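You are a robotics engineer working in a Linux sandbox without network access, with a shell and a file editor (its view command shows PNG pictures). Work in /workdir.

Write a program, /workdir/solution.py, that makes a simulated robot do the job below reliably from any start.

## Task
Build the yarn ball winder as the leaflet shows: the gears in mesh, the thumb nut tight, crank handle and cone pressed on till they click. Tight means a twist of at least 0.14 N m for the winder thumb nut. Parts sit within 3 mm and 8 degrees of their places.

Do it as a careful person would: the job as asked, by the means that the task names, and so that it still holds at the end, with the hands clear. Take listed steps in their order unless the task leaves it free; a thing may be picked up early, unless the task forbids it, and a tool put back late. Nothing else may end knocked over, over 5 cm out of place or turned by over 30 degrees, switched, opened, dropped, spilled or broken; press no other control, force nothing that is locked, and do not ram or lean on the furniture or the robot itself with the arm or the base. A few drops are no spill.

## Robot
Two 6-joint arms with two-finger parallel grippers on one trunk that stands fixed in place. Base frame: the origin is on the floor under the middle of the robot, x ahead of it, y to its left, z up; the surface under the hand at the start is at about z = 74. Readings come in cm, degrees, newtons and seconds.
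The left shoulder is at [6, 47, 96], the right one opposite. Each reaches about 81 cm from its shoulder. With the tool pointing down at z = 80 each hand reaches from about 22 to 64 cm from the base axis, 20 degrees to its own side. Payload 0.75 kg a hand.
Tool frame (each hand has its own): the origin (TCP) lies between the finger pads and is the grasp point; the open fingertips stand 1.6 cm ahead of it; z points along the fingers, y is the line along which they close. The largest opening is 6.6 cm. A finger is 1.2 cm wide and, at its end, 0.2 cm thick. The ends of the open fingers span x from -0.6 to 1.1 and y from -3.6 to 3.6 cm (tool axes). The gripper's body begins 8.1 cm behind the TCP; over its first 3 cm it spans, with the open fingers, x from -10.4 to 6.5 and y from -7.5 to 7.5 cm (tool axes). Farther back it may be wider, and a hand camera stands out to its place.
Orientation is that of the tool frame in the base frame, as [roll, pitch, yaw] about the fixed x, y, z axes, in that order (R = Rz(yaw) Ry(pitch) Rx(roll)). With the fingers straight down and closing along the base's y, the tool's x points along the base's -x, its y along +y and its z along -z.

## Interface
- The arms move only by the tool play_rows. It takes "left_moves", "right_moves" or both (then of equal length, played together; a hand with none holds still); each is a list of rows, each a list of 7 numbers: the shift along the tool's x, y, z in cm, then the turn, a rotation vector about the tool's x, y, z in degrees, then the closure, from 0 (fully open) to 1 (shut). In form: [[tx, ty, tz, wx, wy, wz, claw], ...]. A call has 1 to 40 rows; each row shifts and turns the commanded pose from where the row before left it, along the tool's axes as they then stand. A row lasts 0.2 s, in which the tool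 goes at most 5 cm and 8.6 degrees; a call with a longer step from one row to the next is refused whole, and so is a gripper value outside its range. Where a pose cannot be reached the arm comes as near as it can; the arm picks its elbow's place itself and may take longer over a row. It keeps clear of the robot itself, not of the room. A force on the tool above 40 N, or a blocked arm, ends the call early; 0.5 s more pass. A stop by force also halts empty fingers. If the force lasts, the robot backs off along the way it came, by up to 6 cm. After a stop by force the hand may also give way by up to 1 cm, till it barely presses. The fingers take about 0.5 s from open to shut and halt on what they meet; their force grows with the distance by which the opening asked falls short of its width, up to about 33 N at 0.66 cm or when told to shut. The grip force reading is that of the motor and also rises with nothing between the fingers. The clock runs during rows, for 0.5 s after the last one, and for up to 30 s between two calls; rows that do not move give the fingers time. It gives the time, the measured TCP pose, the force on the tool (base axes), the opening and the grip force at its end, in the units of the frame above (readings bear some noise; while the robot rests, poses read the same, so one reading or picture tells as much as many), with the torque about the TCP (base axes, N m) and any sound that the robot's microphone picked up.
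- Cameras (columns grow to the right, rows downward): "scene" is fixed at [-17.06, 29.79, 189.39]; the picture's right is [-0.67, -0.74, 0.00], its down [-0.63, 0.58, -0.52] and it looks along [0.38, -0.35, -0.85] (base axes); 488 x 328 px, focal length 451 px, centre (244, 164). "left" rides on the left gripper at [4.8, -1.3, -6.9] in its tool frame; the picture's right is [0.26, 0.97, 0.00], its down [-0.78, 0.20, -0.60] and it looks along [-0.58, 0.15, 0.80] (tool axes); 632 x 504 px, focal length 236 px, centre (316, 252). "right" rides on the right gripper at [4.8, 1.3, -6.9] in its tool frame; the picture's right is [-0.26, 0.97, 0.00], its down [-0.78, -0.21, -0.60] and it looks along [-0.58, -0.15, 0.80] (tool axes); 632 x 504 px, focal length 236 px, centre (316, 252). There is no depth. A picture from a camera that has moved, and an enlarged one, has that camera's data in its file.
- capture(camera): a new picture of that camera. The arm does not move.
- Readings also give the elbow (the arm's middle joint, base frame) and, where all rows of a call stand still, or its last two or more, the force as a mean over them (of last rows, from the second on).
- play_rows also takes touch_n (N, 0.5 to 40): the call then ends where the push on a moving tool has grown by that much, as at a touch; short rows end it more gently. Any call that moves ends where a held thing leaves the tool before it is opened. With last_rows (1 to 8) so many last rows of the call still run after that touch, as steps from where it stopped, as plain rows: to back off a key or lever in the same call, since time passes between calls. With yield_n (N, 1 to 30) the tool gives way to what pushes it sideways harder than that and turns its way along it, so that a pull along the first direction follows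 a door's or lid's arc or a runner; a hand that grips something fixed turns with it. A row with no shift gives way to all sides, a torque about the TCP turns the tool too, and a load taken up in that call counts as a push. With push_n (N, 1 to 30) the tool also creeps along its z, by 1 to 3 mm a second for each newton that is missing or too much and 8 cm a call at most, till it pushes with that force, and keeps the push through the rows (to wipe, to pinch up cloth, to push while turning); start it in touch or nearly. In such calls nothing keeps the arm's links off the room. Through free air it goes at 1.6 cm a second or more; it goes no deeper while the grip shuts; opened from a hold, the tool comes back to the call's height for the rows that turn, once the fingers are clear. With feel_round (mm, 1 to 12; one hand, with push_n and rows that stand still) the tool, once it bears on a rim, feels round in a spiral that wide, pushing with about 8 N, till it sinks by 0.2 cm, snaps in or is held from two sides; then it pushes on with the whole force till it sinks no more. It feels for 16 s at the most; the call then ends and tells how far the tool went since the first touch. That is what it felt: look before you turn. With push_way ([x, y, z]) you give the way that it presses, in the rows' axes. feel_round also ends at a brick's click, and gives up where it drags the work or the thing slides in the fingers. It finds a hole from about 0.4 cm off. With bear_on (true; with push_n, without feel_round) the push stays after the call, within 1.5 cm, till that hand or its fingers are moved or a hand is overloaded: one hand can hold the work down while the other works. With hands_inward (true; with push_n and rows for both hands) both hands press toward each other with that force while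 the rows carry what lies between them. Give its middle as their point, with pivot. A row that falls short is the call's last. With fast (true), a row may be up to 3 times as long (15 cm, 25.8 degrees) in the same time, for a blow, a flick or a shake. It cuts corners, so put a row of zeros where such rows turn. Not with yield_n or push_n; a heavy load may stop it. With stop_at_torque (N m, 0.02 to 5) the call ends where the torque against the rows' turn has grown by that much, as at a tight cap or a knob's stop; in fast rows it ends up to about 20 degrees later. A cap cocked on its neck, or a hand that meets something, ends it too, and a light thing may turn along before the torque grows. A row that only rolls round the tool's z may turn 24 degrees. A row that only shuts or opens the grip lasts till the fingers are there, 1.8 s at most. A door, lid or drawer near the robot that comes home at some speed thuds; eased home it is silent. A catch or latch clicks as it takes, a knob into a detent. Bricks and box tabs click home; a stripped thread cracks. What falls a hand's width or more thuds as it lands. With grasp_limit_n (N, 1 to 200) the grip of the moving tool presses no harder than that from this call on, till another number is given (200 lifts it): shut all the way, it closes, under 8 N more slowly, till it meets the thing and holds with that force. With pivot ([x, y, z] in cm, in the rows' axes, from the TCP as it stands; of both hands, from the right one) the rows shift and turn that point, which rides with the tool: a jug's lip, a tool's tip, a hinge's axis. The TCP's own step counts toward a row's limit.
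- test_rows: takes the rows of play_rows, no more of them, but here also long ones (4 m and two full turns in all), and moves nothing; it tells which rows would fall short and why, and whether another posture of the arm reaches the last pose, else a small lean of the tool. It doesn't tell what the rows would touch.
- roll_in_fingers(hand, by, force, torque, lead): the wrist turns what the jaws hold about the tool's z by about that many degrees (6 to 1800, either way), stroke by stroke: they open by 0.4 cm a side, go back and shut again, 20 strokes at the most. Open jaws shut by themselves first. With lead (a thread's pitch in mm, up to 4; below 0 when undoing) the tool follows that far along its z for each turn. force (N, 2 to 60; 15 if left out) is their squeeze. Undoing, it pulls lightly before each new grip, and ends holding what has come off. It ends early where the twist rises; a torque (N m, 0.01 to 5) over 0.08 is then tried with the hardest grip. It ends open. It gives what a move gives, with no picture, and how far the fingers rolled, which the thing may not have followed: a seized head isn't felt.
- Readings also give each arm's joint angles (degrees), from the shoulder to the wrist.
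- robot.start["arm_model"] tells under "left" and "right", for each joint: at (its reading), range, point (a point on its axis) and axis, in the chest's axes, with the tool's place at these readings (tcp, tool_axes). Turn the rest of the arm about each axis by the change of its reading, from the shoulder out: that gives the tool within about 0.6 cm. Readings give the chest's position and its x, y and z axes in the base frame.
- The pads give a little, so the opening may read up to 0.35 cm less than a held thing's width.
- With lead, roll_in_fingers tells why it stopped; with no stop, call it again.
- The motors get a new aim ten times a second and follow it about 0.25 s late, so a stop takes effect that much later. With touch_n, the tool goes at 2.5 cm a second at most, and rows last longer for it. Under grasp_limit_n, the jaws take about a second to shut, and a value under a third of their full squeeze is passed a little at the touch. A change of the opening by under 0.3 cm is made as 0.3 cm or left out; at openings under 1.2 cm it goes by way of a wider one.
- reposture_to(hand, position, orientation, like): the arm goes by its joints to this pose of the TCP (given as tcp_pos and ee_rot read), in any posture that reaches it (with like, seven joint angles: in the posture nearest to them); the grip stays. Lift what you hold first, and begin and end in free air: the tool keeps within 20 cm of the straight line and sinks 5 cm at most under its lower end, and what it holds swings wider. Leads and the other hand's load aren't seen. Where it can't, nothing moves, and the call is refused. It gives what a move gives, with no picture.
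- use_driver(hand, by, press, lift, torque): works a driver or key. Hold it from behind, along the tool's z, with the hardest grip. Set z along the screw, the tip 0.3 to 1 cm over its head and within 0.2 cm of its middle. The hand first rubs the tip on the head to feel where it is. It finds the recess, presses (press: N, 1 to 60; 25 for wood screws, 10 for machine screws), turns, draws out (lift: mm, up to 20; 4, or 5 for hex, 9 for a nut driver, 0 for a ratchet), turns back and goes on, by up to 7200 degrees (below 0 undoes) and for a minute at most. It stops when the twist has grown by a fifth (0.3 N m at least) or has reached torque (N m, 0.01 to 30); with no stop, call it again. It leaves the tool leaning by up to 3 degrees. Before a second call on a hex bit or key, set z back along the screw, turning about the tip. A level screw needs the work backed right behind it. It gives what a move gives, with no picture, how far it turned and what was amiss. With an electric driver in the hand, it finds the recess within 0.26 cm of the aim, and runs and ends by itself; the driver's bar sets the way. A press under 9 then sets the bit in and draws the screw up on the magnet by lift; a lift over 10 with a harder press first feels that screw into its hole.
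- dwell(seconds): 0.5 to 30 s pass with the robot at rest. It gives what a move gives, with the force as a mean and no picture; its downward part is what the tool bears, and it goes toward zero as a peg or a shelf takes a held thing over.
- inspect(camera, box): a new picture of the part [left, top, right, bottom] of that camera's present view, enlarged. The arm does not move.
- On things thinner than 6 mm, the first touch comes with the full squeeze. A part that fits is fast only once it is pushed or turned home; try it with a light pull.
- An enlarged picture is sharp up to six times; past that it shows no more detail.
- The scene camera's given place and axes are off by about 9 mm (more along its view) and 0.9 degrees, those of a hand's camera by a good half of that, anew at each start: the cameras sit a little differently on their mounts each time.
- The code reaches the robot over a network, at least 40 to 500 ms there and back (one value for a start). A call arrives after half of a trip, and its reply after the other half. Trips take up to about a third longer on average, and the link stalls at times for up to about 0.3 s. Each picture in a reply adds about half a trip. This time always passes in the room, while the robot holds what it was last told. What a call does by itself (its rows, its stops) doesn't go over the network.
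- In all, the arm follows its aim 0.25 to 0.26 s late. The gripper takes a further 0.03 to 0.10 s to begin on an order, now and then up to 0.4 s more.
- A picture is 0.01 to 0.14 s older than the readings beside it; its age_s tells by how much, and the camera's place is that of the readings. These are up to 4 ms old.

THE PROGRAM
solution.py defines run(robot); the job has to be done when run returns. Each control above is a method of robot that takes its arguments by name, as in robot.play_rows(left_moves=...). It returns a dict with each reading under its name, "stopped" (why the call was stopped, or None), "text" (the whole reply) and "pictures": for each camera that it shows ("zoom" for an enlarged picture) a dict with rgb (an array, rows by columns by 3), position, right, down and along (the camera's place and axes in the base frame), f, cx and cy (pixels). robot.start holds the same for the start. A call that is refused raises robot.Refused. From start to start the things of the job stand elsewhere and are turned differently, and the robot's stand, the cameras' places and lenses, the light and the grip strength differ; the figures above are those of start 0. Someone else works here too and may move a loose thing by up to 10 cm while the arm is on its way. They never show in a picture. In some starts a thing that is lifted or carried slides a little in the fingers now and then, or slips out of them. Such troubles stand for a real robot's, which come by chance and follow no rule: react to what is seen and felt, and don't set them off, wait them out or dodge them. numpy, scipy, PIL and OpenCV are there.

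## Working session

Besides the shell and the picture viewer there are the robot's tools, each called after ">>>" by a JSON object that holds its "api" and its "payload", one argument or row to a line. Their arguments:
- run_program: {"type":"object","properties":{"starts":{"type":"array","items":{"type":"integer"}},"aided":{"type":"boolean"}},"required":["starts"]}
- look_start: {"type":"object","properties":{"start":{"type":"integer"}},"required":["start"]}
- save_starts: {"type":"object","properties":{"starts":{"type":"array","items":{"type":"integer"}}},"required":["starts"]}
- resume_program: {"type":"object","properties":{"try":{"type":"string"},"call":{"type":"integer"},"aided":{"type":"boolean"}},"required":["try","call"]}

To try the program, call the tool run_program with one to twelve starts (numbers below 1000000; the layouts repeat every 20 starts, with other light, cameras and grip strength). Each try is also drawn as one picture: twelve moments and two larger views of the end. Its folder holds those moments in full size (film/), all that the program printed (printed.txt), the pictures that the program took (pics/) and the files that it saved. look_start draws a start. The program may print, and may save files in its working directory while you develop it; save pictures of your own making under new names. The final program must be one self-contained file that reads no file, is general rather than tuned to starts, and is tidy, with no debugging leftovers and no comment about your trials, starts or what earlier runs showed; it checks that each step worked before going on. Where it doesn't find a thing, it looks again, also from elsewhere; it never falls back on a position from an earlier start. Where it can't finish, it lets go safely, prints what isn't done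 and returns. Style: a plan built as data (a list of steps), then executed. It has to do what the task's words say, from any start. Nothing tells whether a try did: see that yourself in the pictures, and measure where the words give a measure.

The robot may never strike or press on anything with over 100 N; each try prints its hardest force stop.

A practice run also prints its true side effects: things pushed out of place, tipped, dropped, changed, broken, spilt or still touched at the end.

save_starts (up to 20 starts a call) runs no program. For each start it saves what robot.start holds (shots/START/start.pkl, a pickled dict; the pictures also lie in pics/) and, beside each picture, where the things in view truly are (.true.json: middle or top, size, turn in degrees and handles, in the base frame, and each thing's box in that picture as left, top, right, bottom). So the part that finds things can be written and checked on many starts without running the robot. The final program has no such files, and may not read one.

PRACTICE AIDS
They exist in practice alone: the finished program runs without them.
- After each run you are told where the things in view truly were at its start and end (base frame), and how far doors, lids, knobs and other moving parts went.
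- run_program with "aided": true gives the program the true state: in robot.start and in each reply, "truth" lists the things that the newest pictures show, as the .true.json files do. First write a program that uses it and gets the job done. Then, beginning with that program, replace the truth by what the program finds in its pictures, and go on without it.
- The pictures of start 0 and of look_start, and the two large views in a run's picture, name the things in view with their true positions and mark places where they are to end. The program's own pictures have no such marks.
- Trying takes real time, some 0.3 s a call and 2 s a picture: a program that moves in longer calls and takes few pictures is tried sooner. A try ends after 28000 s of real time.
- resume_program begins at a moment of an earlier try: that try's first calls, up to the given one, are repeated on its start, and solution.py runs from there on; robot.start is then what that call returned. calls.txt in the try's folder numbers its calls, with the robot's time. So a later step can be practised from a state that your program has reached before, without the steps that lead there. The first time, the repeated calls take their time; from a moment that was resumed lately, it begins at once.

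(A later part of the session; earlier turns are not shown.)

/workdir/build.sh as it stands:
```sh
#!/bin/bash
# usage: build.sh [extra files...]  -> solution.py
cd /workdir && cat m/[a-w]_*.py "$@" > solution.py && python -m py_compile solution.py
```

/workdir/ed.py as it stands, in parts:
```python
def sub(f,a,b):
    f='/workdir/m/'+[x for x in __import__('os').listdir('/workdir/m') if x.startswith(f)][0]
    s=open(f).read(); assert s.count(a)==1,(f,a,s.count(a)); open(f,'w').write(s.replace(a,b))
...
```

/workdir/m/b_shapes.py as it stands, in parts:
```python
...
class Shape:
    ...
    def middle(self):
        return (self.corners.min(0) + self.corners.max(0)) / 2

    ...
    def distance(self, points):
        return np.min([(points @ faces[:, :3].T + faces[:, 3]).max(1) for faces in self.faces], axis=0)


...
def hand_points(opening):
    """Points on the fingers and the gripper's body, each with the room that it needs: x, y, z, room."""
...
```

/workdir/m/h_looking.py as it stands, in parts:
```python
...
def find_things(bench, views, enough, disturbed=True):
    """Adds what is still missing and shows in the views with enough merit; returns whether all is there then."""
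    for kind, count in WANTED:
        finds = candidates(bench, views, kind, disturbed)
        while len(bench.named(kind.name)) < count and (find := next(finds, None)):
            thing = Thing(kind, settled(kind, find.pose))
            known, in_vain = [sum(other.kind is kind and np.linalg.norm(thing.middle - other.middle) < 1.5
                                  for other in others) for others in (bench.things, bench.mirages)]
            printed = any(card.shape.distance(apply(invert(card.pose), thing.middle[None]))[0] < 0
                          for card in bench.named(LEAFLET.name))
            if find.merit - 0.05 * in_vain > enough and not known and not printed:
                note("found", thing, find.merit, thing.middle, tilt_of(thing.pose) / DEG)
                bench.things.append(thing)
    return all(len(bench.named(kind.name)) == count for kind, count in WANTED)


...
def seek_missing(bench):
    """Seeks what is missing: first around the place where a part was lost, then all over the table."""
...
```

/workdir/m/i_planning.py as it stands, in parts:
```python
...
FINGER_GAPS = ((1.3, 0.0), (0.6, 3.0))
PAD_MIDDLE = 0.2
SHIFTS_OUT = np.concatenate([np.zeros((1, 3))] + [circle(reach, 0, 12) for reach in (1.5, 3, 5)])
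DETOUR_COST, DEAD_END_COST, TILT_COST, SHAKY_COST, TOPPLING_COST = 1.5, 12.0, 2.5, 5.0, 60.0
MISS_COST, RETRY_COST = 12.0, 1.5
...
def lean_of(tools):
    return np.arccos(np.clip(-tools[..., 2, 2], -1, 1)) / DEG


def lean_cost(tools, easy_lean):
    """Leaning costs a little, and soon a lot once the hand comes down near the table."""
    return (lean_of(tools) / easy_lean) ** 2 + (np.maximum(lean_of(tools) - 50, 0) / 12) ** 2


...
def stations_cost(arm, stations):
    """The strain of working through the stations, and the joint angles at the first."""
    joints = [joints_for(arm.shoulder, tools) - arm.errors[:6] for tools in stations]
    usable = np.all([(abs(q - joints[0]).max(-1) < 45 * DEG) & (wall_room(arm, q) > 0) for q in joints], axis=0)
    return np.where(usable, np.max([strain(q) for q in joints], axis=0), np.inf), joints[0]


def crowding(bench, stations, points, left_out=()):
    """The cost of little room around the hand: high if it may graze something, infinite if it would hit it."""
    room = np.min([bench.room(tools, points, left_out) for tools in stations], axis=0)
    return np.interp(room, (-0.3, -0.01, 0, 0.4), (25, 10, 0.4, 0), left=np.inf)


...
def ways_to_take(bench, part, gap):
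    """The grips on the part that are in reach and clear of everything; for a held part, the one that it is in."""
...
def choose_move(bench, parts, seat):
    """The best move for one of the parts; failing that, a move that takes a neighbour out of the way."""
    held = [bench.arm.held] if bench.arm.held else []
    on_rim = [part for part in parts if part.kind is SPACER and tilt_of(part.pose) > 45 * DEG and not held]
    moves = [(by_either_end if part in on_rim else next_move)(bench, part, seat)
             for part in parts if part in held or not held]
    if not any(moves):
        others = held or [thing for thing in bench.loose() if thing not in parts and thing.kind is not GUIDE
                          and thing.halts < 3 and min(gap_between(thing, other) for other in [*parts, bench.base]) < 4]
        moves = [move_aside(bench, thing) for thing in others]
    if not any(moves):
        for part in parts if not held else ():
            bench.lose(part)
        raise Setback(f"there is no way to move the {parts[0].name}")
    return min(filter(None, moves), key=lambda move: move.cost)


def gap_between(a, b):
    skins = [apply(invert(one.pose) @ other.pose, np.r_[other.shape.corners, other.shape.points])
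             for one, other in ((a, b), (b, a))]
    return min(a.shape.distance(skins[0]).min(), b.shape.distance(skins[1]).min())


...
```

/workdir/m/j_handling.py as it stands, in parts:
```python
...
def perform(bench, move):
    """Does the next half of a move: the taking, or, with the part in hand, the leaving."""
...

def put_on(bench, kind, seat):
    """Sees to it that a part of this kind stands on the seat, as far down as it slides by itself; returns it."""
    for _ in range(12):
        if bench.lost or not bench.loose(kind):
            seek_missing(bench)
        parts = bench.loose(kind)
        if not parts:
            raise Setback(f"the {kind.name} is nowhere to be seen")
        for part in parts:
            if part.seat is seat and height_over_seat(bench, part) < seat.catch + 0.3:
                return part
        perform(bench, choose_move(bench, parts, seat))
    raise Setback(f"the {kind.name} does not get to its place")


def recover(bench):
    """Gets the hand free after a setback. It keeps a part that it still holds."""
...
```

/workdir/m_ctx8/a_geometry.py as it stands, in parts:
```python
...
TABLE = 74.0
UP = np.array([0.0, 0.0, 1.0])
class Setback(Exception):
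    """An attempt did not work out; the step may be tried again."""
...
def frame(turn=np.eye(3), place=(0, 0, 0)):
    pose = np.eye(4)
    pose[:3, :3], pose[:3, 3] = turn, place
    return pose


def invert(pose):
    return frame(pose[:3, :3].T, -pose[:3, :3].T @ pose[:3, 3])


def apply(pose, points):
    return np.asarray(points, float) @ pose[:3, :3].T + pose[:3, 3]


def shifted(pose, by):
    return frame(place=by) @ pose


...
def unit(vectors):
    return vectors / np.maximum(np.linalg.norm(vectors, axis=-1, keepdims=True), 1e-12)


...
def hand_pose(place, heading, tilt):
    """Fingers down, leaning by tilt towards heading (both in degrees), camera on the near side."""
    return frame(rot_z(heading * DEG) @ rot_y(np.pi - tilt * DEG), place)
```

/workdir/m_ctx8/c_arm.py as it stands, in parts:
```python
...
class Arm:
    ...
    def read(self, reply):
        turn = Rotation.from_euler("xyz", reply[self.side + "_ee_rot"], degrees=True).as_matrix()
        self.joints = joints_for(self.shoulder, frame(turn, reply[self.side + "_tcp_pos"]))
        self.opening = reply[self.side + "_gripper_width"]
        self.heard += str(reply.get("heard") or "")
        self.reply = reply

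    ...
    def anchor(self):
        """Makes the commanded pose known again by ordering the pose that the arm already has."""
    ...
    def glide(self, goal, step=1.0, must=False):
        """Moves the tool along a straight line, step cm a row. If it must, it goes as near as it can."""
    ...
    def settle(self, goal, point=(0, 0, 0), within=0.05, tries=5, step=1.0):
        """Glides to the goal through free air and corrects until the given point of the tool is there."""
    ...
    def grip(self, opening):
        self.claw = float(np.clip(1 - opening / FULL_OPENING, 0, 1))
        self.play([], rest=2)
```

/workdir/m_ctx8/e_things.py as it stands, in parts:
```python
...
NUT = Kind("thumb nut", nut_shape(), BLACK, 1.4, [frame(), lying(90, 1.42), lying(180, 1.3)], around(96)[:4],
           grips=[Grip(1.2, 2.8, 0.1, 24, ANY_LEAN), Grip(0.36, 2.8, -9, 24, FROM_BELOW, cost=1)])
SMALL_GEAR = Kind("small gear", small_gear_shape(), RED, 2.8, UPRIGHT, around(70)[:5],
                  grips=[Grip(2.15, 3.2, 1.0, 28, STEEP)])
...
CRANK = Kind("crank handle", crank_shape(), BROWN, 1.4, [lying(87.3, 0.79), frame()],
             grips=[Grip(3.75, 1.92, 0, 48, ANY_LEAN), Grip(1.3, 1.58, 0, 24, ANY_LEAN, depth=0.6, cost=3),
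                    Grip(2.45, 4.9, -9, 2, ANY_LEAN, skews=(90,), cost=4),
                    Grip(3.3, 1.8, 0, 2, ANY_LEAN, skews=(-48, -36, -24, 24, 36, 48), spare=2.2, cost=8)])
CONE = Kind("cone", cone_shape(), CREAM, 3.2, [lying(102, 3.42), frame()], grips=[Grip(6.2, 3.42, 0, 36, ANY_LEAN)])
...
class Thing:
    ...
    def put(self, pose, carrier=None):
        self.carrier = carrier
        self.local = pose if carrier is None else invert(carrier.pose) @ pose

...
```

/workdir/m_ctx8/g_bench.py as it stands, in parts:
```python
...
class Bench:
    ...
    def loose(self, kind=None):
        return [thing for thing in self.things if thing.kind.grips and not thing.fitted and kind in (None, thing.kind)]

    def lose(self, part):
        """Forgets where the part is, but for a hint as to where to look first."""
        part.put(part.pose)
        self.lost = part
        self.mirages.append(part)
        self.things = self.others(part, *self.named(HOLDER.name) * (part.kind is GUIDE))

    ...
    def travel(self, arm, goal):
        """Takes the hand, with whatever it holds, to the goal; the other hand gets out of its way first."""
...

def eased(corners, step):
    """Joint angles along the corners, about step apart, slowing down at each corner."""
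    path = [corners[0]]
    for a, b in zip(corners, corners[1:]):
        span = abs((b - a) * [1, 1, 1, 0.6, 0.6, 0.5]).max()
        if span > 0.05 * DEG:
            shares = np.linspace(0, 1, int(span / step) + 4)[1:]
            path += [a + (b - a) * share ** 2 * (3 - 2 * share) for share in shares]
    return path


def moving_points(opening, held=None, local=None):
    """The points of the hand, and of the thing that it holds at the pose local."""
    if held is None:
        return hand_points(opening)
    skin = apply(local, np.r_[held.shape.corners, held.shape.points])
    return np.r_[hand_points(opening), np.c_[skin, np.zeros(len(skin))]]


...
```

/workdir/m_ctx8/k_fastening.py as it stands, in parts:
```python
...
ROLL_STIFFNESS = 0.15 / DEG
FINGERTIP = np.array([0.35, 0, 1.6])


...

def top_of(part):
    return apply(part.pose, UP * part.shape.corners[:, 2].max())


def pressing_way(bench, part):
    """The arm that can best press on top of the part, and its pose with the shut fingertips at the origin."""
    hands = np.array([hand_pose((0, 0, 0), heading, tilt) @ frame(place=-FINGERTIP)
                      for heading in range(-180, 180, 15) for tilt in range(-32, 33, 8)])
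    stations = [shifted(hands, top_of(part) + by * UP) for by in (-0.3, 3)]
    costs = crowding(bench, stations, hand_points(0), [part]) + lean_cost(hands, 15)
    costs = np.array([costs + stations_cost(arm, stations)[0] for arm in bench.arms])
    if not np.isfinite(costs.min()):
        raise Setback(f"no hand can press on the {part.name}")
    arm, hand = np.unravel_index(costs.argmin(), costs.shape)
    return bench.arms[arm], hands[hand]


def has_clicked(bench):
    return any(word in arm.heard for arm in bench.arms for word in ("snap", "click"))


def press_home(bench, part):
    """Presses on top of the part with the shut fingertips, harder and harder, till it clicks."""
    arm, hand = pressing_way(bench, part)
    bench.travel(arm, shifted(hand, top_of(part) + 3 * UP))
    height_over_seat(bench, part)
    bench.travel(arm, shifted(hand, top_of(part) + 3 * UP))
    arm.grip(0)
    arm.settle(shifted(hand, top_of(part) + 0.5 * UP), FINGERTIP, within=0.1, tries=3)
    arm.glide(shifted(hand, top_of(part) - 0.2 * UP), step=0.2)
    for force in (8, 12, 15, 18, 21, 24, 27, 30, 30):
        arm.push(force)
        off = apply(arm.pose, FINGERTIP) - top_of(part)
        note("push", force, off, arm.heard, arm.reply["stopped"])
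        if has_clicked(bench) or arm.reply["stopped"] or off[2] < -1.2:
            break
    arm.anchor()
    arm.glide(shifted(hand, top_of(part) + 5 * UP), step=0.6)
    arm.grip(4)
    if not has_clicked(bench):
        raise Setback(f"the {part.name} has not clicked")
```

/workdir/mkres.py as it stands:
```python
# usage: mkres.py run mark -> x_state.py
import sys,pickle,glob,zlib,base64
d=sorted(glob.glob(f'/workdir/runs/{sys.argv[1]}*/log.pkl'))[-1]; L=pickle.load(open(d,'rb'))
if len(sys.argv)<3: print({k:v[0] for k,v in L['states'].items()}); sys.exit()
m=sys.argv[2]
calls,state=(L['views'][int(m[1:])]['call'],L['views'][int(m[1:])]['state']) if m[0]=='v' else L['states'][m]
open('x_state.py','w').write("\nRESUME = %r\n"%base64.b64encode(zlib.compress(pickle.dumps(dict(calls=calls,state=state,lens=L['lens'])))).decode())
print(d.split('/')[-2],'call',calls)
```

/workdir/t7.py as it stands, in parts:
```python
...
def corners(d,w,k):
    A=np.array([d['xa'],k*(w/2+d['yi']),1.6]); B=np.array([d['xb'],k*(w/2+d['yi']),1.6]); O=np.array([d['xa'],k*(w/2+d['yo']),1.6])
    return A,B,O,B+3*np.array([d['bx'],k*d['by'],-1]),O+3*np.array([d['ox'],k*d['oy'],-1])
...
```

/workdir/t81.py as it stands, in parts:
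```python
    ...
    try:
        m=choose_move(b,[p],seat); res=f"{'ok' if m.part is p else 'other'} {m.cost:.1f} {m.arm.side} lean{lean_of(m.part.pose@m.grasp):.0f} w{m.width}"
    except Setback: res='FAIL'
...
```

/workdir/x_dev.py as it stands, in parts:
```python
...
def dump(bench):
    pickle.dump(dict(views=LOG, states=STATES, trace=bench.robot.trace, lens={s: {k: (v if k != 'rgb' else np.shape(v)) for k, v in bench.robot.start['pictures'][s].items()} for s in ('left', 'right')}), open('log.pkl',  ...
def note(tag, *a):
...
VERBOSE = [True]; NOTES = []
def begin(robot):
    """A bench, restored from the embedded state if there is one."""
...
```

View /workdir/v/m.png

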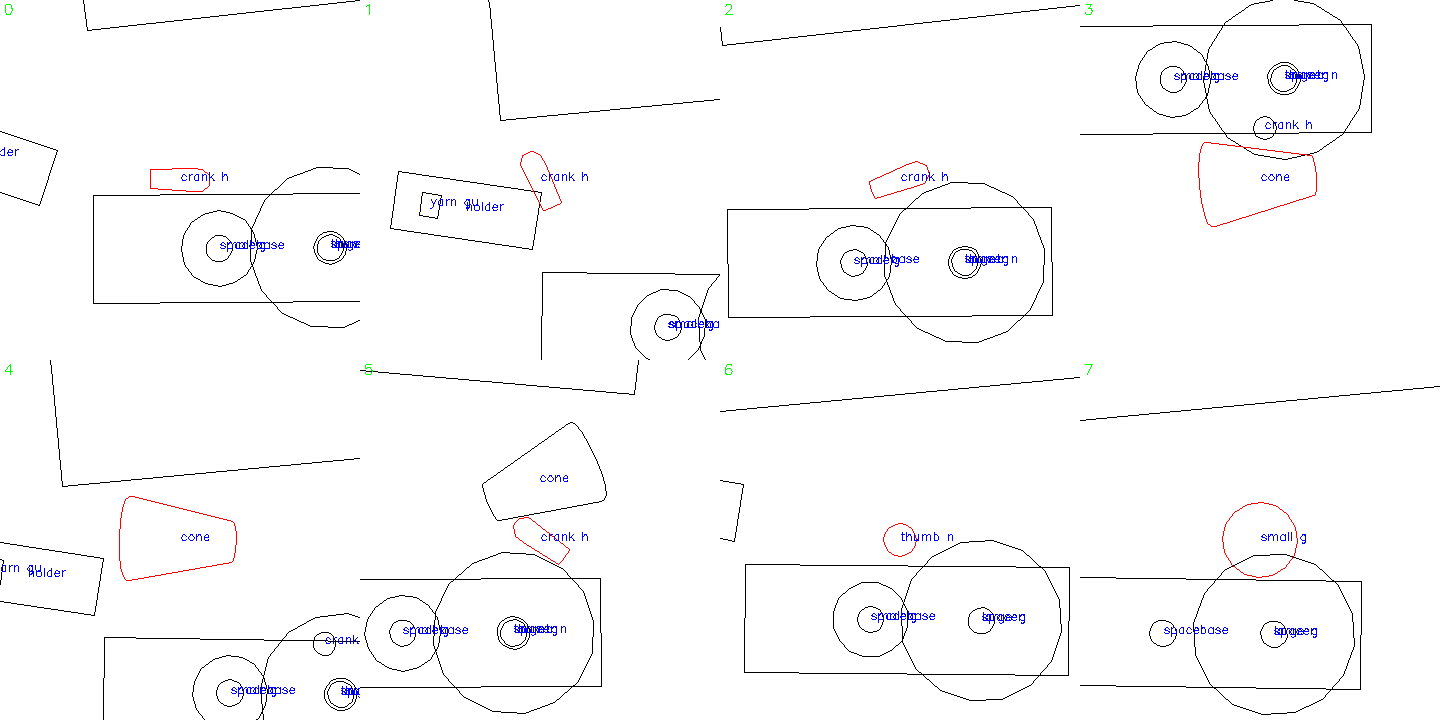

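```bash
cd /workdir; cat > e10.py <<'E'
from ed import *
# choose_move returns None
sub('i_', '''    """The best move for one of the parts; failing that, a move that takes a neighbour out of the way."""
''', '''    """The best move for one of the parts; failing that, one that takes a neighbour out of the way; or None."""
''')
sub('i_', '''    if not any(moves):
        for part in parts if not held else ():
            bench.lose(part)
        raise Setback(f"there is no way to move the {parts[0].name}")
    return min(filter(None, moves), key=lambda move: move.cost)
''', '''    return min(filter(None, moves), key=lambda move: move.cost, default=None)
''')
sub('g_', '''    skin = apply(local, np.r_[held.shape.corners, held.shape.points])
    return np.r_[hand_points(opening), np.c_[skin, np.zeros(len(skin))]]
''', '''    return np.r_[hand_points(opening), skin_points(held, local)]
''')
sub('g_', '''def moving_points(''', '''def skin_points(thing, pose):
    """Points all over the thing at this pose; they need no room around them."""
    skin = apply(pose, np.r_[thing.shape.corners, thing.shape.points])
    return np.c_[skin, np.zeros(len(skin))]


def moving_points(''')
sub('i_', '''    skins = [apply(invert(one.pose) @ other.pose, np.r_[other.shape.corners, other.shape.points])
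             for one, other in ((a, b), (b, a))]
    return min(a.shape.distance(skins[0]).min(), b.shape.distance(skins[1]).min())
''', '''    return min(one.shape.distance(skin_points(other, invert(one.pose) @ other.pose)[:, :3]).min()
               for one, other in ((a, b), (b, a)))
''')
sub('g_', '''    def lose(self, part):
''', '''    def times_in_vain(self, part):
        """How often such a part has been given up at this very place."""
        return sum(near_twins(part, other) for other in self.mirages)

    def lose(self, part):
''')
sub('g_', '''def eased(corners''', '''def near_twins(a, b):
    return a.kind is b.kind and np.linalg.norm(a.middle - b.middle) < 1.5


def eased(corners''')
sub('h_', '''            known, in_vain = [sum(other.kind is kind and np.linalg.norm(thing.middle - other.middle) < 1.5
                                  for other in others) for others in (bench.things, bench.mirages)]
''', '''            known = any(near_twins(thing, other) for other in bench.things)
''')
sub('h_', "0.05 * in_vain >", "0.05 * bench.times_in_vain(thing) >")

# pressing_way moves to planning
s=open('m/k_fastening.py').read()
a=s.index('def top_of(part)'); b=s.index('def has_clicked')
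s=s[:a]+s[b:]
s=s.replace('FINGERTIP = np.array([0.35, 0, 1.6])\n','')
s=s.replace('''    arm, hand = pressing_way(bench, part)
''','''    cost, arm, hand = pressing_way(bench, part, [top_of(part)], 32)
    if not np.isfinite(cost):
        raise Setback(f"no hand can press on the {part.name}")
''')
open('m/k_fastening.py','w').write(s)
sub('i_', '''PAD_MIDDLE = 0.2
''', '''PAD_MIDDLE = 0.2
FINGERTIP = np.array([0.35, 0, 1.6])
''')
s=open('m/i_planning.py').read()
s+='''

def top_of(part):
    return apply(part.pose, UP * part.shape.corners[:, 2].max())


def pressing_way(bench, part, spots, lean):
    """The cost of pressing down at the spots, the arm for it, and its pose with the shut fingertips at the origin."""
    hands = np.array([hand_pose((0, 0, 0), heading, tilt) @ frame(place=-FINGERTIP)
                      for heading in range(-180, 180, 15) for tilt in range(-lean, lean + 1, 8)])
    stations = [shifted(hands, spot + by * UP) for spot in spots for by in (-0.3, 3)]
    costs = crowding(bench, stations, hand_points(0), [part]) + lean_cost(hands, 15)
    costs = np.array([costs + stations_cost(arm, stations)[0] for arm in bench.arms])
    arm, hand = np.unravel_index(costs.argmin(), costs.shape)
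    return costs.min(), bench.arms[arm], hands[hand]


def slides_of(bench, part):
    """The level shifts, best first, by which the part can slide freely to where a hand can take it."""
    pose, options = part.pose, []
    for shift in SHIFTS_OUT[np.linalg.norm(SHIFTS_OUT, axis=1) > 2]:
        slide = np.array([shifted(pose, share * shift) for share in np.linspace(0, 1, 6)])
        room = bench.room(slide, skin_points(part, frame()), [part])
        part.put(slide[-1])
        if room.min() > min(room[0], 0.2) - 0.1 and part.middle[0] > bench.edge + part.shape.radius + 1:
            costs = [way.cost for way in ways_to_take(bench, part, FINGER_GAPS[0][0])]
            options += [(min(costs), shift)] if costs else []
    part.put(pose)
    return [shift for _, shift in sorted(options, key=lambda option: option[0])]


def way_to_drag(bench, part):
    """The arm, the pose in which its shut fingertips rest on the part, and the shift to drag it by; or None."""
    spots = [apply(part.pose, UP * grip.height) + UP * grip.width / 2 for grip in part.kind.grips[:2]]
    for shift, spot in product(slides_of(bench, part), spots if abs(part.pose[2, 2]) < 0.7 else [top_of(part)]):
        cost, arm, hand = pressing_way(bench, part, [spot, spot + shift / 2, spot + shift], 64)
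        if cost < 25:
            return arm, shifted(hand, spot), shift
    return None
'''
open('m/i_planning.py','w').write(s)
sub('j_', '''def put_on(bench, kind, seat):
''', '''def drag(bench, part, arm, tool, shift):
    """Presses the shut fingertips on the part, and drags it along the table."""
    bench.travel(arm, shifted(tool, 3 * UP))
    arm.grip(0)
    arm.settle(shifted(tool, 0.4 * UP), FINGERTIP, within=0.1, tries=3)
    for step in (-0.35 * UP, shift - 0.35 * UP, shift + 4 * UP):
        arm.glide(shifted(tool, step), step=0.2)
        note("drag", apply(arm.pose, FINGERTIP) - apply(tool, FINGERTIP), shift, arm.reply[arm.side + "_wrist_force"])
    part.put(shifted(part.pose, shift))


def dislodge(bench, parts):
    """Has parts that no hand can take sought anew. One that was seen there before is first dragged aside."""
    for part in parts:
        way = bench.times_in_vain(part) and way_to_drag(bench, part)
        if way:
            drag(bench, part, *way)
        bench.lose(part)


def put_on(bench, kind, seat):
''')
sub('j_', '''        perform(bench, choose_move(bench, parts, seat))
''', '''        move = choose_move(bench, parts, seat)
        if move is None:
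            dislodge(bench, [] if bench.arm.held else parts)
            raise Setback(f"there is no way to move the {kind.name}")
        perform(bench, move)
''')
E
python e10.py; sed -i 's/        m=choose_move(b,\[p\],seat); res=/        m=choose_move(b,[p],seat)\n        if m is None: raise Setback\n        res=/; s/    except Setback: res=.FAIL./    except Setback:\n        w=way_to_drag(b,p); res="FAIL" if not w else f"DRAG {w[0].side} lean{lean_of(w[1]):.0f} {w[2][:2]}"/' t81.py; L="[122,124,135,165,186,138]"; (python t81.py 0 $L > /tmp/a.txt & python t81.py 1 $L > /tmp/b.txt; wait); cat /tmp/a.txt /tmp/b.txt | sort -n
```

```text
122 crank handle DRAG right lean16 [ 2.598 -1.5  ] [-6.3  5.7] -2 11s
124 crank handle FAIL [-13.8  12.2] 116 4s
135 crank handle DRAG right lean8 [ 4.33 -2.5 ] [0.9 6.9] 20 14s
138 crank handle ok 2.3 right lean41 w1.92 [ 6.9 -7.6] -38 6s
165 cone DRAG right lean0 [-4.33  2.5 ] [ 4.2 -8.4] 5 20s
186 cone FAIL [-7.3 12.7] -1 4s
```

```bash
cd /workdir; python mkres.py 034_start81 s5; cat > x_run10.py <<'E'

def run(robot):
    bench = begin(robot); VERBOSE[0] = False
    bench.arm.anchor()
    global slides_of
    _slides = slides_of
    for kind, along in ((CRANK, True), (NUT, None), (CONE, True), (SMALL_GEAR, None), (CRANK, False), (CONE, False)):
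        try:
            part = bench.loose(kind)[0]; before = part.middle
            slides_of = lambda b, p: [s for s in _slides(b, p) if along is None or (abs(unit(s) @ p.pose[:3, 2]) > 0.9 if along else abs(unit(s) @ p.pose[:3, 2]) < 0.35)]
            way = way_to_drag(bench, part)
            if not way: print(kind.name, 'no way'); continue
            n = len(NOTES)
            drag(bench, part, *way); bench.lose(part); seek_missing(bench)
            print(kind.name, along, way[0].side, round(lean_of(way[1])), 'shift', way[2], 'moved', [p.middle - before for p in bench.loose(kind)])
            print('   ', *[l.split('drag')[1] for l in NOTES[n:] if 'drag' in l][:2])
        except Exception:
            traceback.print_exc(file=__import__('sys').stdout, limit=-3); recover(bench)
    dump(bench)
E
./build.sh x_dev.py x_state.py x_run10.py
```

```text
034_start81 call 186
```

>>> {"api": "resume_program", "payload": {
  "try": "034_start81",
  "call": 186
}}

```text
start 81: the program ran to its end; ended at 680 s after 85 calls; force stops 0; side effects: none; picture: runs/036_start81/film.png
truly, at the start (base frame, cm): brass spacer middle [42.6, 9.2, 74.5], turned -38.0 degrees; brass spacer middle [59.5, -14.1, 74.5], turned -99.0 degrees; large gear middle [55.4, -37.5, 75.7], turned -177.0 degrees; small gear middle [59.4, -2.3, 76.0], turned -80.0 degrees; yarn guide middle [54.7, 15.2, 80.0], turned -105.0 degrees; winder thumb nut middle [37.1, 3.8, 74.6], turned 152.0 degrees; crank handle middle [31.7, 10.2, 74.9], turned 133.0 degrees; winding cone middle [60.8, -20.8, 76.6], turned 33.0 degrees; parts holder middle [54.0, 12.3, 75.6], turned -105.0 degrees; safety pin box middle [52.5, 29.0, 74.8], turned -97.0 degrees; teal mailer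 right inner wall middle [42.8, 37.7, 74.1], turned to 0.0 degrees (shut 90.0, open 0.0); teal mailer right wall top middle [42.8, 41.4, 74.1], turned to 0.0 degrees (shut 90.0, open 0.0); leaflet middle [78.1, -9.2, 87.3], turned -93.0 degrees; teal mailer right front ear middle [33.1, 46.1, 74.1], turned to -0.0 degrees (shut 90.0, open 0.0); teal mailer right outer wall middle [42.8, 45.2, 74.1], turned to 0.0 degrees (shut 90.0, open 0.0)
truly, at the end (base frame, cm): brass spacer middle [48.2, -9.5, 76.5], turned -67.0 degrees; large gear middle [48.2, -18.7, 78.7], turned -164.0 degrees; small gear middle [59.3, -2.3, 76.0], turned -80.0 degrees; yarn guide middle [54.7, 15.2, 80.0], turned -105.0 degrees; winder thumb nut middle [35.7, 6.3, 74.6], turned 152.0 degrees; crank handle middle [31.2, 11.2, 74.9], turned 145.0 degrees; winding cone middle [58.7, -18.2, 76.5], turned 24.0 degrees; parts holder middle [54.0, 12.3, 75.6], turned -105.0 degrees; leaflet middle [78.1, -9.2, 87.3], turned -93.0 degrees; teal mailer right front ear middle [33.1, 46.1, 74.1], turned to -0.0 degrees (shut 90.0, open 0.0); teal mailer right inner wall middle [42.8, 37.7, 74.1], turned to 0.0 degrees (shut 90.0, open 0.0); teal mailer right wall top middle [42.8, 41.4, 74.1], turned to 0.0 degrees (shut 90.0, open 0.0); teal mailer right outer wall middle [42.8, 45.2, 74.1], turned to 0.0 degrees (shut 90.0, open 0.0); safety pin box middle [52.5, 29.0, 74.8], turned -97.0 degrees; teal mailer front wall middle [33.0, 59.0, 74.1], turned to 0.0 degrees (shut 90.0, open 0.0); teal mailer right back ear middle [52.5, 46.1, 74.1], turned to 0.0 degrees (shut 90.0, open 0.0)
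truly, parts that move: teal mailer right inner wall turns from 90 (shut) to 0 (open) degrees: 0 at the start, 0 to 0 on the way, 0 at the end; teal mailer right wall top turns from 90 (shut) to 0 (open) degrees: 0 at the start, 0 to 0 on the way, 0 at the end; teal mailer right front ear turns from 90 (shut) to 0 (open) degrees: -0 at the start, -0 to -0 on the way, -0 at the end; teal mailer right outer wall turns from 90 (shut) to 0 (open) degrees: 0 at the start, 0 to 0 on the way, 0 at the end; teal mailer front wall turns from 90 (shut) to 0 (open) degrees: 0 at the start, 0 to 0 on the way, 0 at the end; teal mailer right back ear turns from 90 (shut) to 0 (open) degrees: 0 at the start, 0 to 0 on the way, 0 at the end; teal mailer right lid wing turns from 90 (shut) to 0 (open) degrees: 0 at the start, 0 to 0 on the way, 0 at the end
crank handle True left 0 shift [2.5  4.33 0.  ] moved [array([ 0.35, -0.05,  0.  ])]
     [ 0.04 -0.05 -0.07] [2.5  4.33 0.  ] [-0.2  0.9 10.2]  [ 2.27  4.29 -0.53] [2.5  4.33 0.  ] [ 3.3 -6.5 -2. ]
thumb nut None left 0 shift [-2.5   4.33  0.  ] moved [array([-1.31,  2.38, -0.  ])]
     [ 0.03 -0.    0.07] [-2.5   4.33  0.  ] [-3.1  3.6  6.9]  [-2.66  4.11 -0.24] [-2.5   4.33  0.  ] [ 5.4 -8.   2.9]
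cone True right 8 shift [ 1.5 -2.6  0. ] moved [array([-4.06,  2.48,  0.  ])]
     [ 0.07  0.08 -0.59] [ 1.5 -2.6  0. ] [ 7.9  2.8 -3. ]  [ 1.61 -2.54 -0.57] [ 1.5 -2.6  0. ] [-7.8 -2.8  1.9]
small gear None right 32 shift [-2.5  -4.33  0.  ] moved [array([-0.11, -0.11,  0.  ])]
     [0.17 0.13 0.34] [-2.5  -4.33  0.  ] [-13.2 -12.5   6.9]  [-2.77 -4.3  -1.22] [-2.5  -4.33  0.  ] [15.3 11.4 -6.1]
crank handle False left 0 shift [-2.6  1.5  0. ] moved [array([-0.8 ,  0.62, -0.  ])]
     [ 0.03 -0.17 -0.08] [-2.6  1.5  0. ] [-0.4 -1.3  6.4]  [-2.67  1.56 -0.71] [-2.6  1.5  0. ] [ 5.9 -8.  -3.2]
cone False right 16 shift [5. 0. 0.] moved [array([1.89, 0.01, 0.  ])]
     [0.16 0.24 0.22] [5. 0. 0.] [-8.8 -5.2  8.9]  [ 4.9   0.07 -0.58] [5. 0. 0.] [-18.2  -8.7   2.3]
```

```bash
cd /workdir; cat > e11.py <<'E'
from ed import *
s=open('m/i_planning.py').read()
a=s.index('def pressing_way'); b=s.index('def slides_of'); c=s.index('def way_to_drag')
s=s[:a]+'''def fingertip_way(bench, part, clear, touching, lean):
    """The cost, the arm and the pose (shut fingertips at the origin) for passing the places clear of and at the part."""
    hands = np.array([hand_pose((0, 0, 0), heading, tilt) @ frame(place=-FINGERTIP)
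                      for heading in range(-180, 180, 15) for tilt in range(-lean, lean + 1, 8)])
    clear, touching = [[shifted(hands, place) for place in places] for places in (clear, touching)]
    costs = np.maximum(crowding(bench, clear, hand_points(0)), crowding(bench, touching, hand_points(0), [part]))
    costs = np.array([costs + lean_cost(hands, 15) + stations_cost(arm, touching + clear)[0] for arm in bench.arms])
    arm, hand = np.unravel_index(costs.argmin(), costs.shape)
    return costs.min(), bench.arms[arm], hands[hand]


'''+s[b:c]+'''def way_to_shove(bench, part):
    """The arm, and the poses from and to which its shut fingertips push the part to a better place; or None."""
    middle = np.r_[part.middle[:2], TABLE + 0.4]
    for shift in slides_of(bench, part):
        behind = ((middle - skin_points(part, part.pose)[:, :3]) @ unit(shift)).max()
        start, end = middle - (behind + 1.1) * unit(shift), middle - (behind + 0.4) * unit(shift) + shift
        cost, arm, hand = fingertip_way(bench, part, [start, start + 3 * UP], [end, (start + end) / 2], 64)
        if cost < 25:
            return arm, shifted(hand, start), shifted(hand, end)
    return None
'''
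open('m/i_planning.py','w').write(s)
sub('k_', "pressing_way(bench, part, [top_of(part)], 32)", "fingertip_way(bench, part, [top_of(part) + 3 * UP], [top_of(part) - 0.3 * UP], 32)")
s=open('m/j_handling.py').read()
a=s.index('def drag(bench'); b=s.index('def put_on(bench')
s=s[:a]+'''def shove(bench, arm, start, end):
    """Lowers the shut fingertips beside a part, and pushes it along the table."""
    bench.travel(arm, shifted(start, 3 * UP))
    arm.grip(0)
    arm.settle(shifted(start, UP), FINGERTIP, within=0.1, tries=3)
    for tool in (start, end, shifted((start + end) / 2, 3 * UP)):
        arm.glide(tool, step=0.2)
        note("drag", apply(arm.pose, FINGERTIP) - apply(tool, FINGERTIP), arm.reply[arm.side + "_wrist_force"])


def dislodge(bench, parts):
    """Has parts that no hand can take sought anew. One that was seen there before is first pushed aside."""
    for part in parts:
        way = bench.times_in_vain(part) and way_to_shove(bench, part)
        if way:
            shove(bench, *way)
        bench.lose(part)


'''+s[b:]
open('m/j_handling.py','w').write(s)
E
python e11.py; sed -i 's/way_to_drag/way_to_shove/; s/{w\[2\]\[:2\]}/{(w[2]-w[1])[:2,3]}/' t81.py; sed -i "s/way_to_drag/way_to_shove/; s/drag(bench, part, \*way)/shove(bench, *way)/; s/'shift', way\[2\]/'shift', (way[2]-way[1])[:3,3]/" x_run10.py; L="[122,124,135,165,186,115]"; (python t81.py 0 $L > /tmp/a.txt & python t81.py 1 $L > /tmp/b.txt; wait); cat /tmp/a.txt /tmp/b.txt | sort -n; ./build.sh x_dev.py x_state.py x_run10.py
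```

```text
115 crank handle ok 30.2 right lean7 w1.8 [8.4 7.7] 144 8s
122 crank handle FAIL [-6.3  5.7] -2 53s
124 crank handle FAIL [-13.8  12.2] 116 5s
135 crank handle DRAG right lean8 [ 0.  -3.7] [0.9 6.9] 20 36s
165 cone DRAG right lean32 [-2.85  -4.936] [ 4.2 -8.4] 5 53s
186 cone FAIL [-7.3 12.7] -1 5s
```

>>> {"api": "resume_program", "payload": {
  "try": "034_start81",
  "call": 186
}}

```text
start 81: the program ran to its end; ended at 659 s after 74 calls; force stops 2, the hardest at 41 N; side effects: none; picture: runs/037_start81/film.png
truly, at the start (base frame, cm): brass spacer middle [42.6, 9.2, 74.5], turned -38.0 degrees; brass spacer middle [59.5, -14.1, 74.5], turned -99.0 degrees; large gear middle [55.4, -37.5, 75.7], turned -177.0 degrees; small gear middle [59.4, -2.3, 76.0], turned -80.0 degrees; yarn guide middle [54.7, 15.2, 80.0], turned -105.0 degrees; winder thumb nut middle [37.1, 3.8, 74.6], turned 152.0 degrees; crank handle middle [31.7, 10.2, 74.9], turned 133.0 degrees; winding cone middle [60.8, -20.8, 76.6], turned 33.0 degrees; parts holder middle [54.0, 12.3, 75.6], turned -105.0 degrees; safety pin box middle [52.5, 29.0, 74.8], turned -97.0 degrees; teal mailer right inner wall middle [42.8, 37.7, 74.1], turned to 0.0 degrees (shut 90.0, open 0.0); teal mailer right wall top middle [42.8, 41.4, 74.1], turned to 0.0 degrees (shut 90.0, open 0.0); leaflet middle [78.1, -9.2, 87.3], turned -93.0 degrees; teal mailer right front ear middle [33.1, 46.1, 74.1], turned to -0.0 degrees (shut 90.0, open 0.0); teal mailer right outer wall middle [42.8, 45.2, 74.1], turned to 0.0 degrees (shut 90.0, open 0.0)
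truly, at the end (base frame, cm): brass spacer middle [48.2, -9.5, 76.5], turned -67.0 degrees; large gear middle [48.2, -18.7, 78.7], turned -146.0 degrees; small gear middle [59.4, -2.3, 76.0], turned -80.0 degrees; yarn guide middle [54.7, 15.2, 80.0], turned -105.0 degrees; winder thumb nut middle [34.7, 7.6, 74.6], turned 151.0 degrees; crank handle middle [33.0, 16.3, 74.9], turned 118.0 degrees; winding cone middle [61.2, -14.3, 76.5], turned 29.0 degrees; leaflet middle [78.1, -9.2, 87.3], turned -93.0 degrees; teal mailer right front ear middle [33.1, 46.1, 74.1], turned to -0.0 degrees (shut 90.0, open 0.0); teal mailer right inner wall middle [42.8, 37.7, 74.1], turned to 0.0 degrees (shut 90.0, open 0.0); teal mailer right wall top middle [42.8, 41.4, 74.1], turned to 0.0 degrees (shut 90.0, open 0.0); teal mailer right outer wall middle [42.8, 45.2, 74.1], turned to 0.0 degrees (shut 90.0, open 0.0); parts holder middle [54.0, 12.3, 75.6], turned -105.0 degrees; safety pin box middle [52.5, 29.0, 74.8], turned -97.0 degrees; teal mailer front wall middle [33.0, 59.0, 74.1], turned to 0.0 degrees (shut 90.0, open 0.0); teal mailer middle [42.8, 59.0, 74.1], turned -90.0 degrees
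truly, parts that move: teal mailer right inner wall turns from 90 (shut) to 0 (open) degrees: 0 at the start, 0 to 0 on the way, 0 at the end; teal mailer right wall top turns from 90 (shut) to 0 (open) degrees: 0 at the start, 0 to 0 on the way, 0 at the end; teal mailer right front ear turns from 90 (shut) to 0 (open) degrees: -0 at the start, -0 to -0 on the way, -0 at the end; teal mailer right outer wall turns from 90 (shut) to 0 (open) degrees: 0 at the start, 0 to 0 on the way, 0 at the end; teal mailer front wall turns from 90 (shut) to 0 (open) degrees: 0 at the start, 0 to 0 on the way, 0 at the end; teal mailer right back ear turns from 90 (shut) to 0 (open) degrees: 0 at the start, 0 to 0 on the way, 0 at the end; teal mailer right lid wing turns from 90 (shut) to 0 (open) degrees: 0 at the start, 0 to 0 on the way, 0 at the end
crank handle True left 0 shift [2.85 4.94 0.  ] moved [array([ 2.69,  3.81, -0.  ])]
     [ 0.05 -0.04 -0.04] [-3.6  5.5  3. ]  [-0.68 -0.23 -0.38] [  4.7 -11.4  -2.8]
thumb nut None left 0 shift [-2.85  4.94  0.  ] moved [array([-2.38,  3.76, -0.  ])]
     [ 0.26 -0.05  0.47] [-6.9  9.7  3.1]  [ 0.14 -0.4   0.17] [  8.4 -11.7  -0.7]
Traceback (most recent call last):
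  File "solution.py", line 521, in glide
    self.follow(np.clip(path, JOINT_LOW - 7 * DEG, JOINT_HIGH + 7 * DEG))
    ~~~~~~~~~~~^^^^^^^^^^^^^^^^^^^^^^^^^^^^^^^^^^^^^^^^^^^^^^^^^^^^^^^^^^
  File "solution.py", line 504, in follow
    self.play(orders, rest)
    ~~~~~~~~~^^^^^^^^^^^^^^
  File "solution.py", line 481, in play
    raise Setback(f"the {self.side} arm {why}")
<run_path>.Setback: the right arm stopped in row 3 (right hand): the force on the tool passed its limit at 41 N (the readings are from after the stop); the commanded pose is now the measured one
Traceback (most recent call last):
  File "solution.py", line 1218, in go
    arm.follow(eased(corners, (3 if arm.held else 4) * DEG), rest=2)
    ~~~~~~~~~~^^^^^^^^^^^^^^^^^^^^^^^^^^^^^^^^^^^^^^^^^^^^^^^^^^^^^^
  File "solution.py", line 504, in follow
    self.play(orders, rest)
    ~~~~~~~~~^^^^^^^^^^^^^^
  File "solution.py", line 481, in play
    raise Setback(f"the {self.side} arm {why}")
<run_path>.Setback: the right arm stopped in row 22 (right hand): the force on the tool passed its limit at 40 N (the readings are from after the stop); the commanded pose is now the measured one
crank handle False left 0 shift [-1.85  3.2   0.  ] moved [array([-1.5 ,  2.39,  0.  ])]
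     [ 0.04 -0.02  0.15] [-5.7  6.6  3.4]  [ 0.   -0.08 -0.36] [ 6.4 -9.  -3.5]
cone False right 8 shift [3.2  1.85 0.  ] moved [array([0.42, 6.44, 0.  ])]
     [-0.41 -0.19 -0.31] [-20.8  -7.8  15.6]  [-0.37 -0.03 -0.36] [-7.7 -5.4 16.5]
```

```bash
cd /workdir && ls m/ && wc -l m/*.py && ls runs | tail -12 && cat final.sh build.sh && cat runs/037_start81/notes.txt | tail -80
```

```text
a_geometry.py
b_shapes.py
c_arm.py
d_vision.py
e_things.py
f_finding.py
g_bench.py
h_looking.py
i_planning.py
j_handling.py
k_fastening.py
l_steps.py
w_plan.py
   118 m/a_geometry.py
   238 m/b_shapes.py
   192 m/c_arm.py
   162 m/d_vision.py
   132 m/e_things.py
   275 m/f_finding.py
   142 m/g_bench.py
   182 m/h_looking.py
   385 m/i_planning.py
   348 m/j_handling.py
    91 m/k_fastening.py
    52 m/l_steps.py
    50 m/w_plan.py
  2367 total
034_start80
034_start81
034_start89
035_start82
035_start83
035_start84
035_start85
035_start86
035_start87
035_start88
036_start81
037_start81
#!/bin/bash
cd /workdir && cat m/[a-w]_*.py | grep -v '^ *note(' > solution.py && python -m py_compile solution.py
#!/bin/bash
# usage: build.sh [extra files...]  -> solution.py
cd /workdir && cat m/[a-w]_*.py "$@" > solution.py && python -m py_compile solution.py
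c192 v-1 drag [ 0.05 -0.04 -0.04] [-3.6  5.5  3. ]
c193 v-1 drag [-0.68 -0.23 -0.38] [  4.7 -11.4  -2.8]
c194 v-1 drag [-0.3   0.38 -0.85] [ 1.2  0.9 -6.7]
c200 v1 found crank handle 0.95 [34.56 13.89 74.91] 87.30
c206 v1 drag [ 0.26 -0.05  0.47] [-6.9  9.7  3.1]
c207 v1 drag [ 0.14 -0.4   0.17] [  8.4 -11.7  -0.7]
c208 v1 drag [ 0.25 -0.29  0.21] [-7.9 11.7  1.1]
c216 v3 found thumb nut 0.90 [34.9   7.51 74.61] 0.00
c237 v3 drag [ 0.04 -0.02  0.15] [-5.7  6.6  3.4]
c238 v3 drag [ 0.   -0.08 -0.36] [ 6.4 -9.  -3.5]
c239 v3 drag [-0.02  0.15 -0.54] [-1.3  0.8 -7.5]
c245 v5 found crank handle 0.92 [33.06 16.28 74.91] 87.30
c252 v5 drag [-0.41 -0.19 -0.31] [-20.8  -7.8  15.6]
c253 v5 drag [-0.37 -0.03 -0.36] [-7.7 -5.4 16.5]
c254 v5 drag [ 0.16 -0.01 -0.12] [16.4  6.6 -5.8]
c260 v7 found cone 0.85 [ 61.43 -14.56  76.49] 102.00
```

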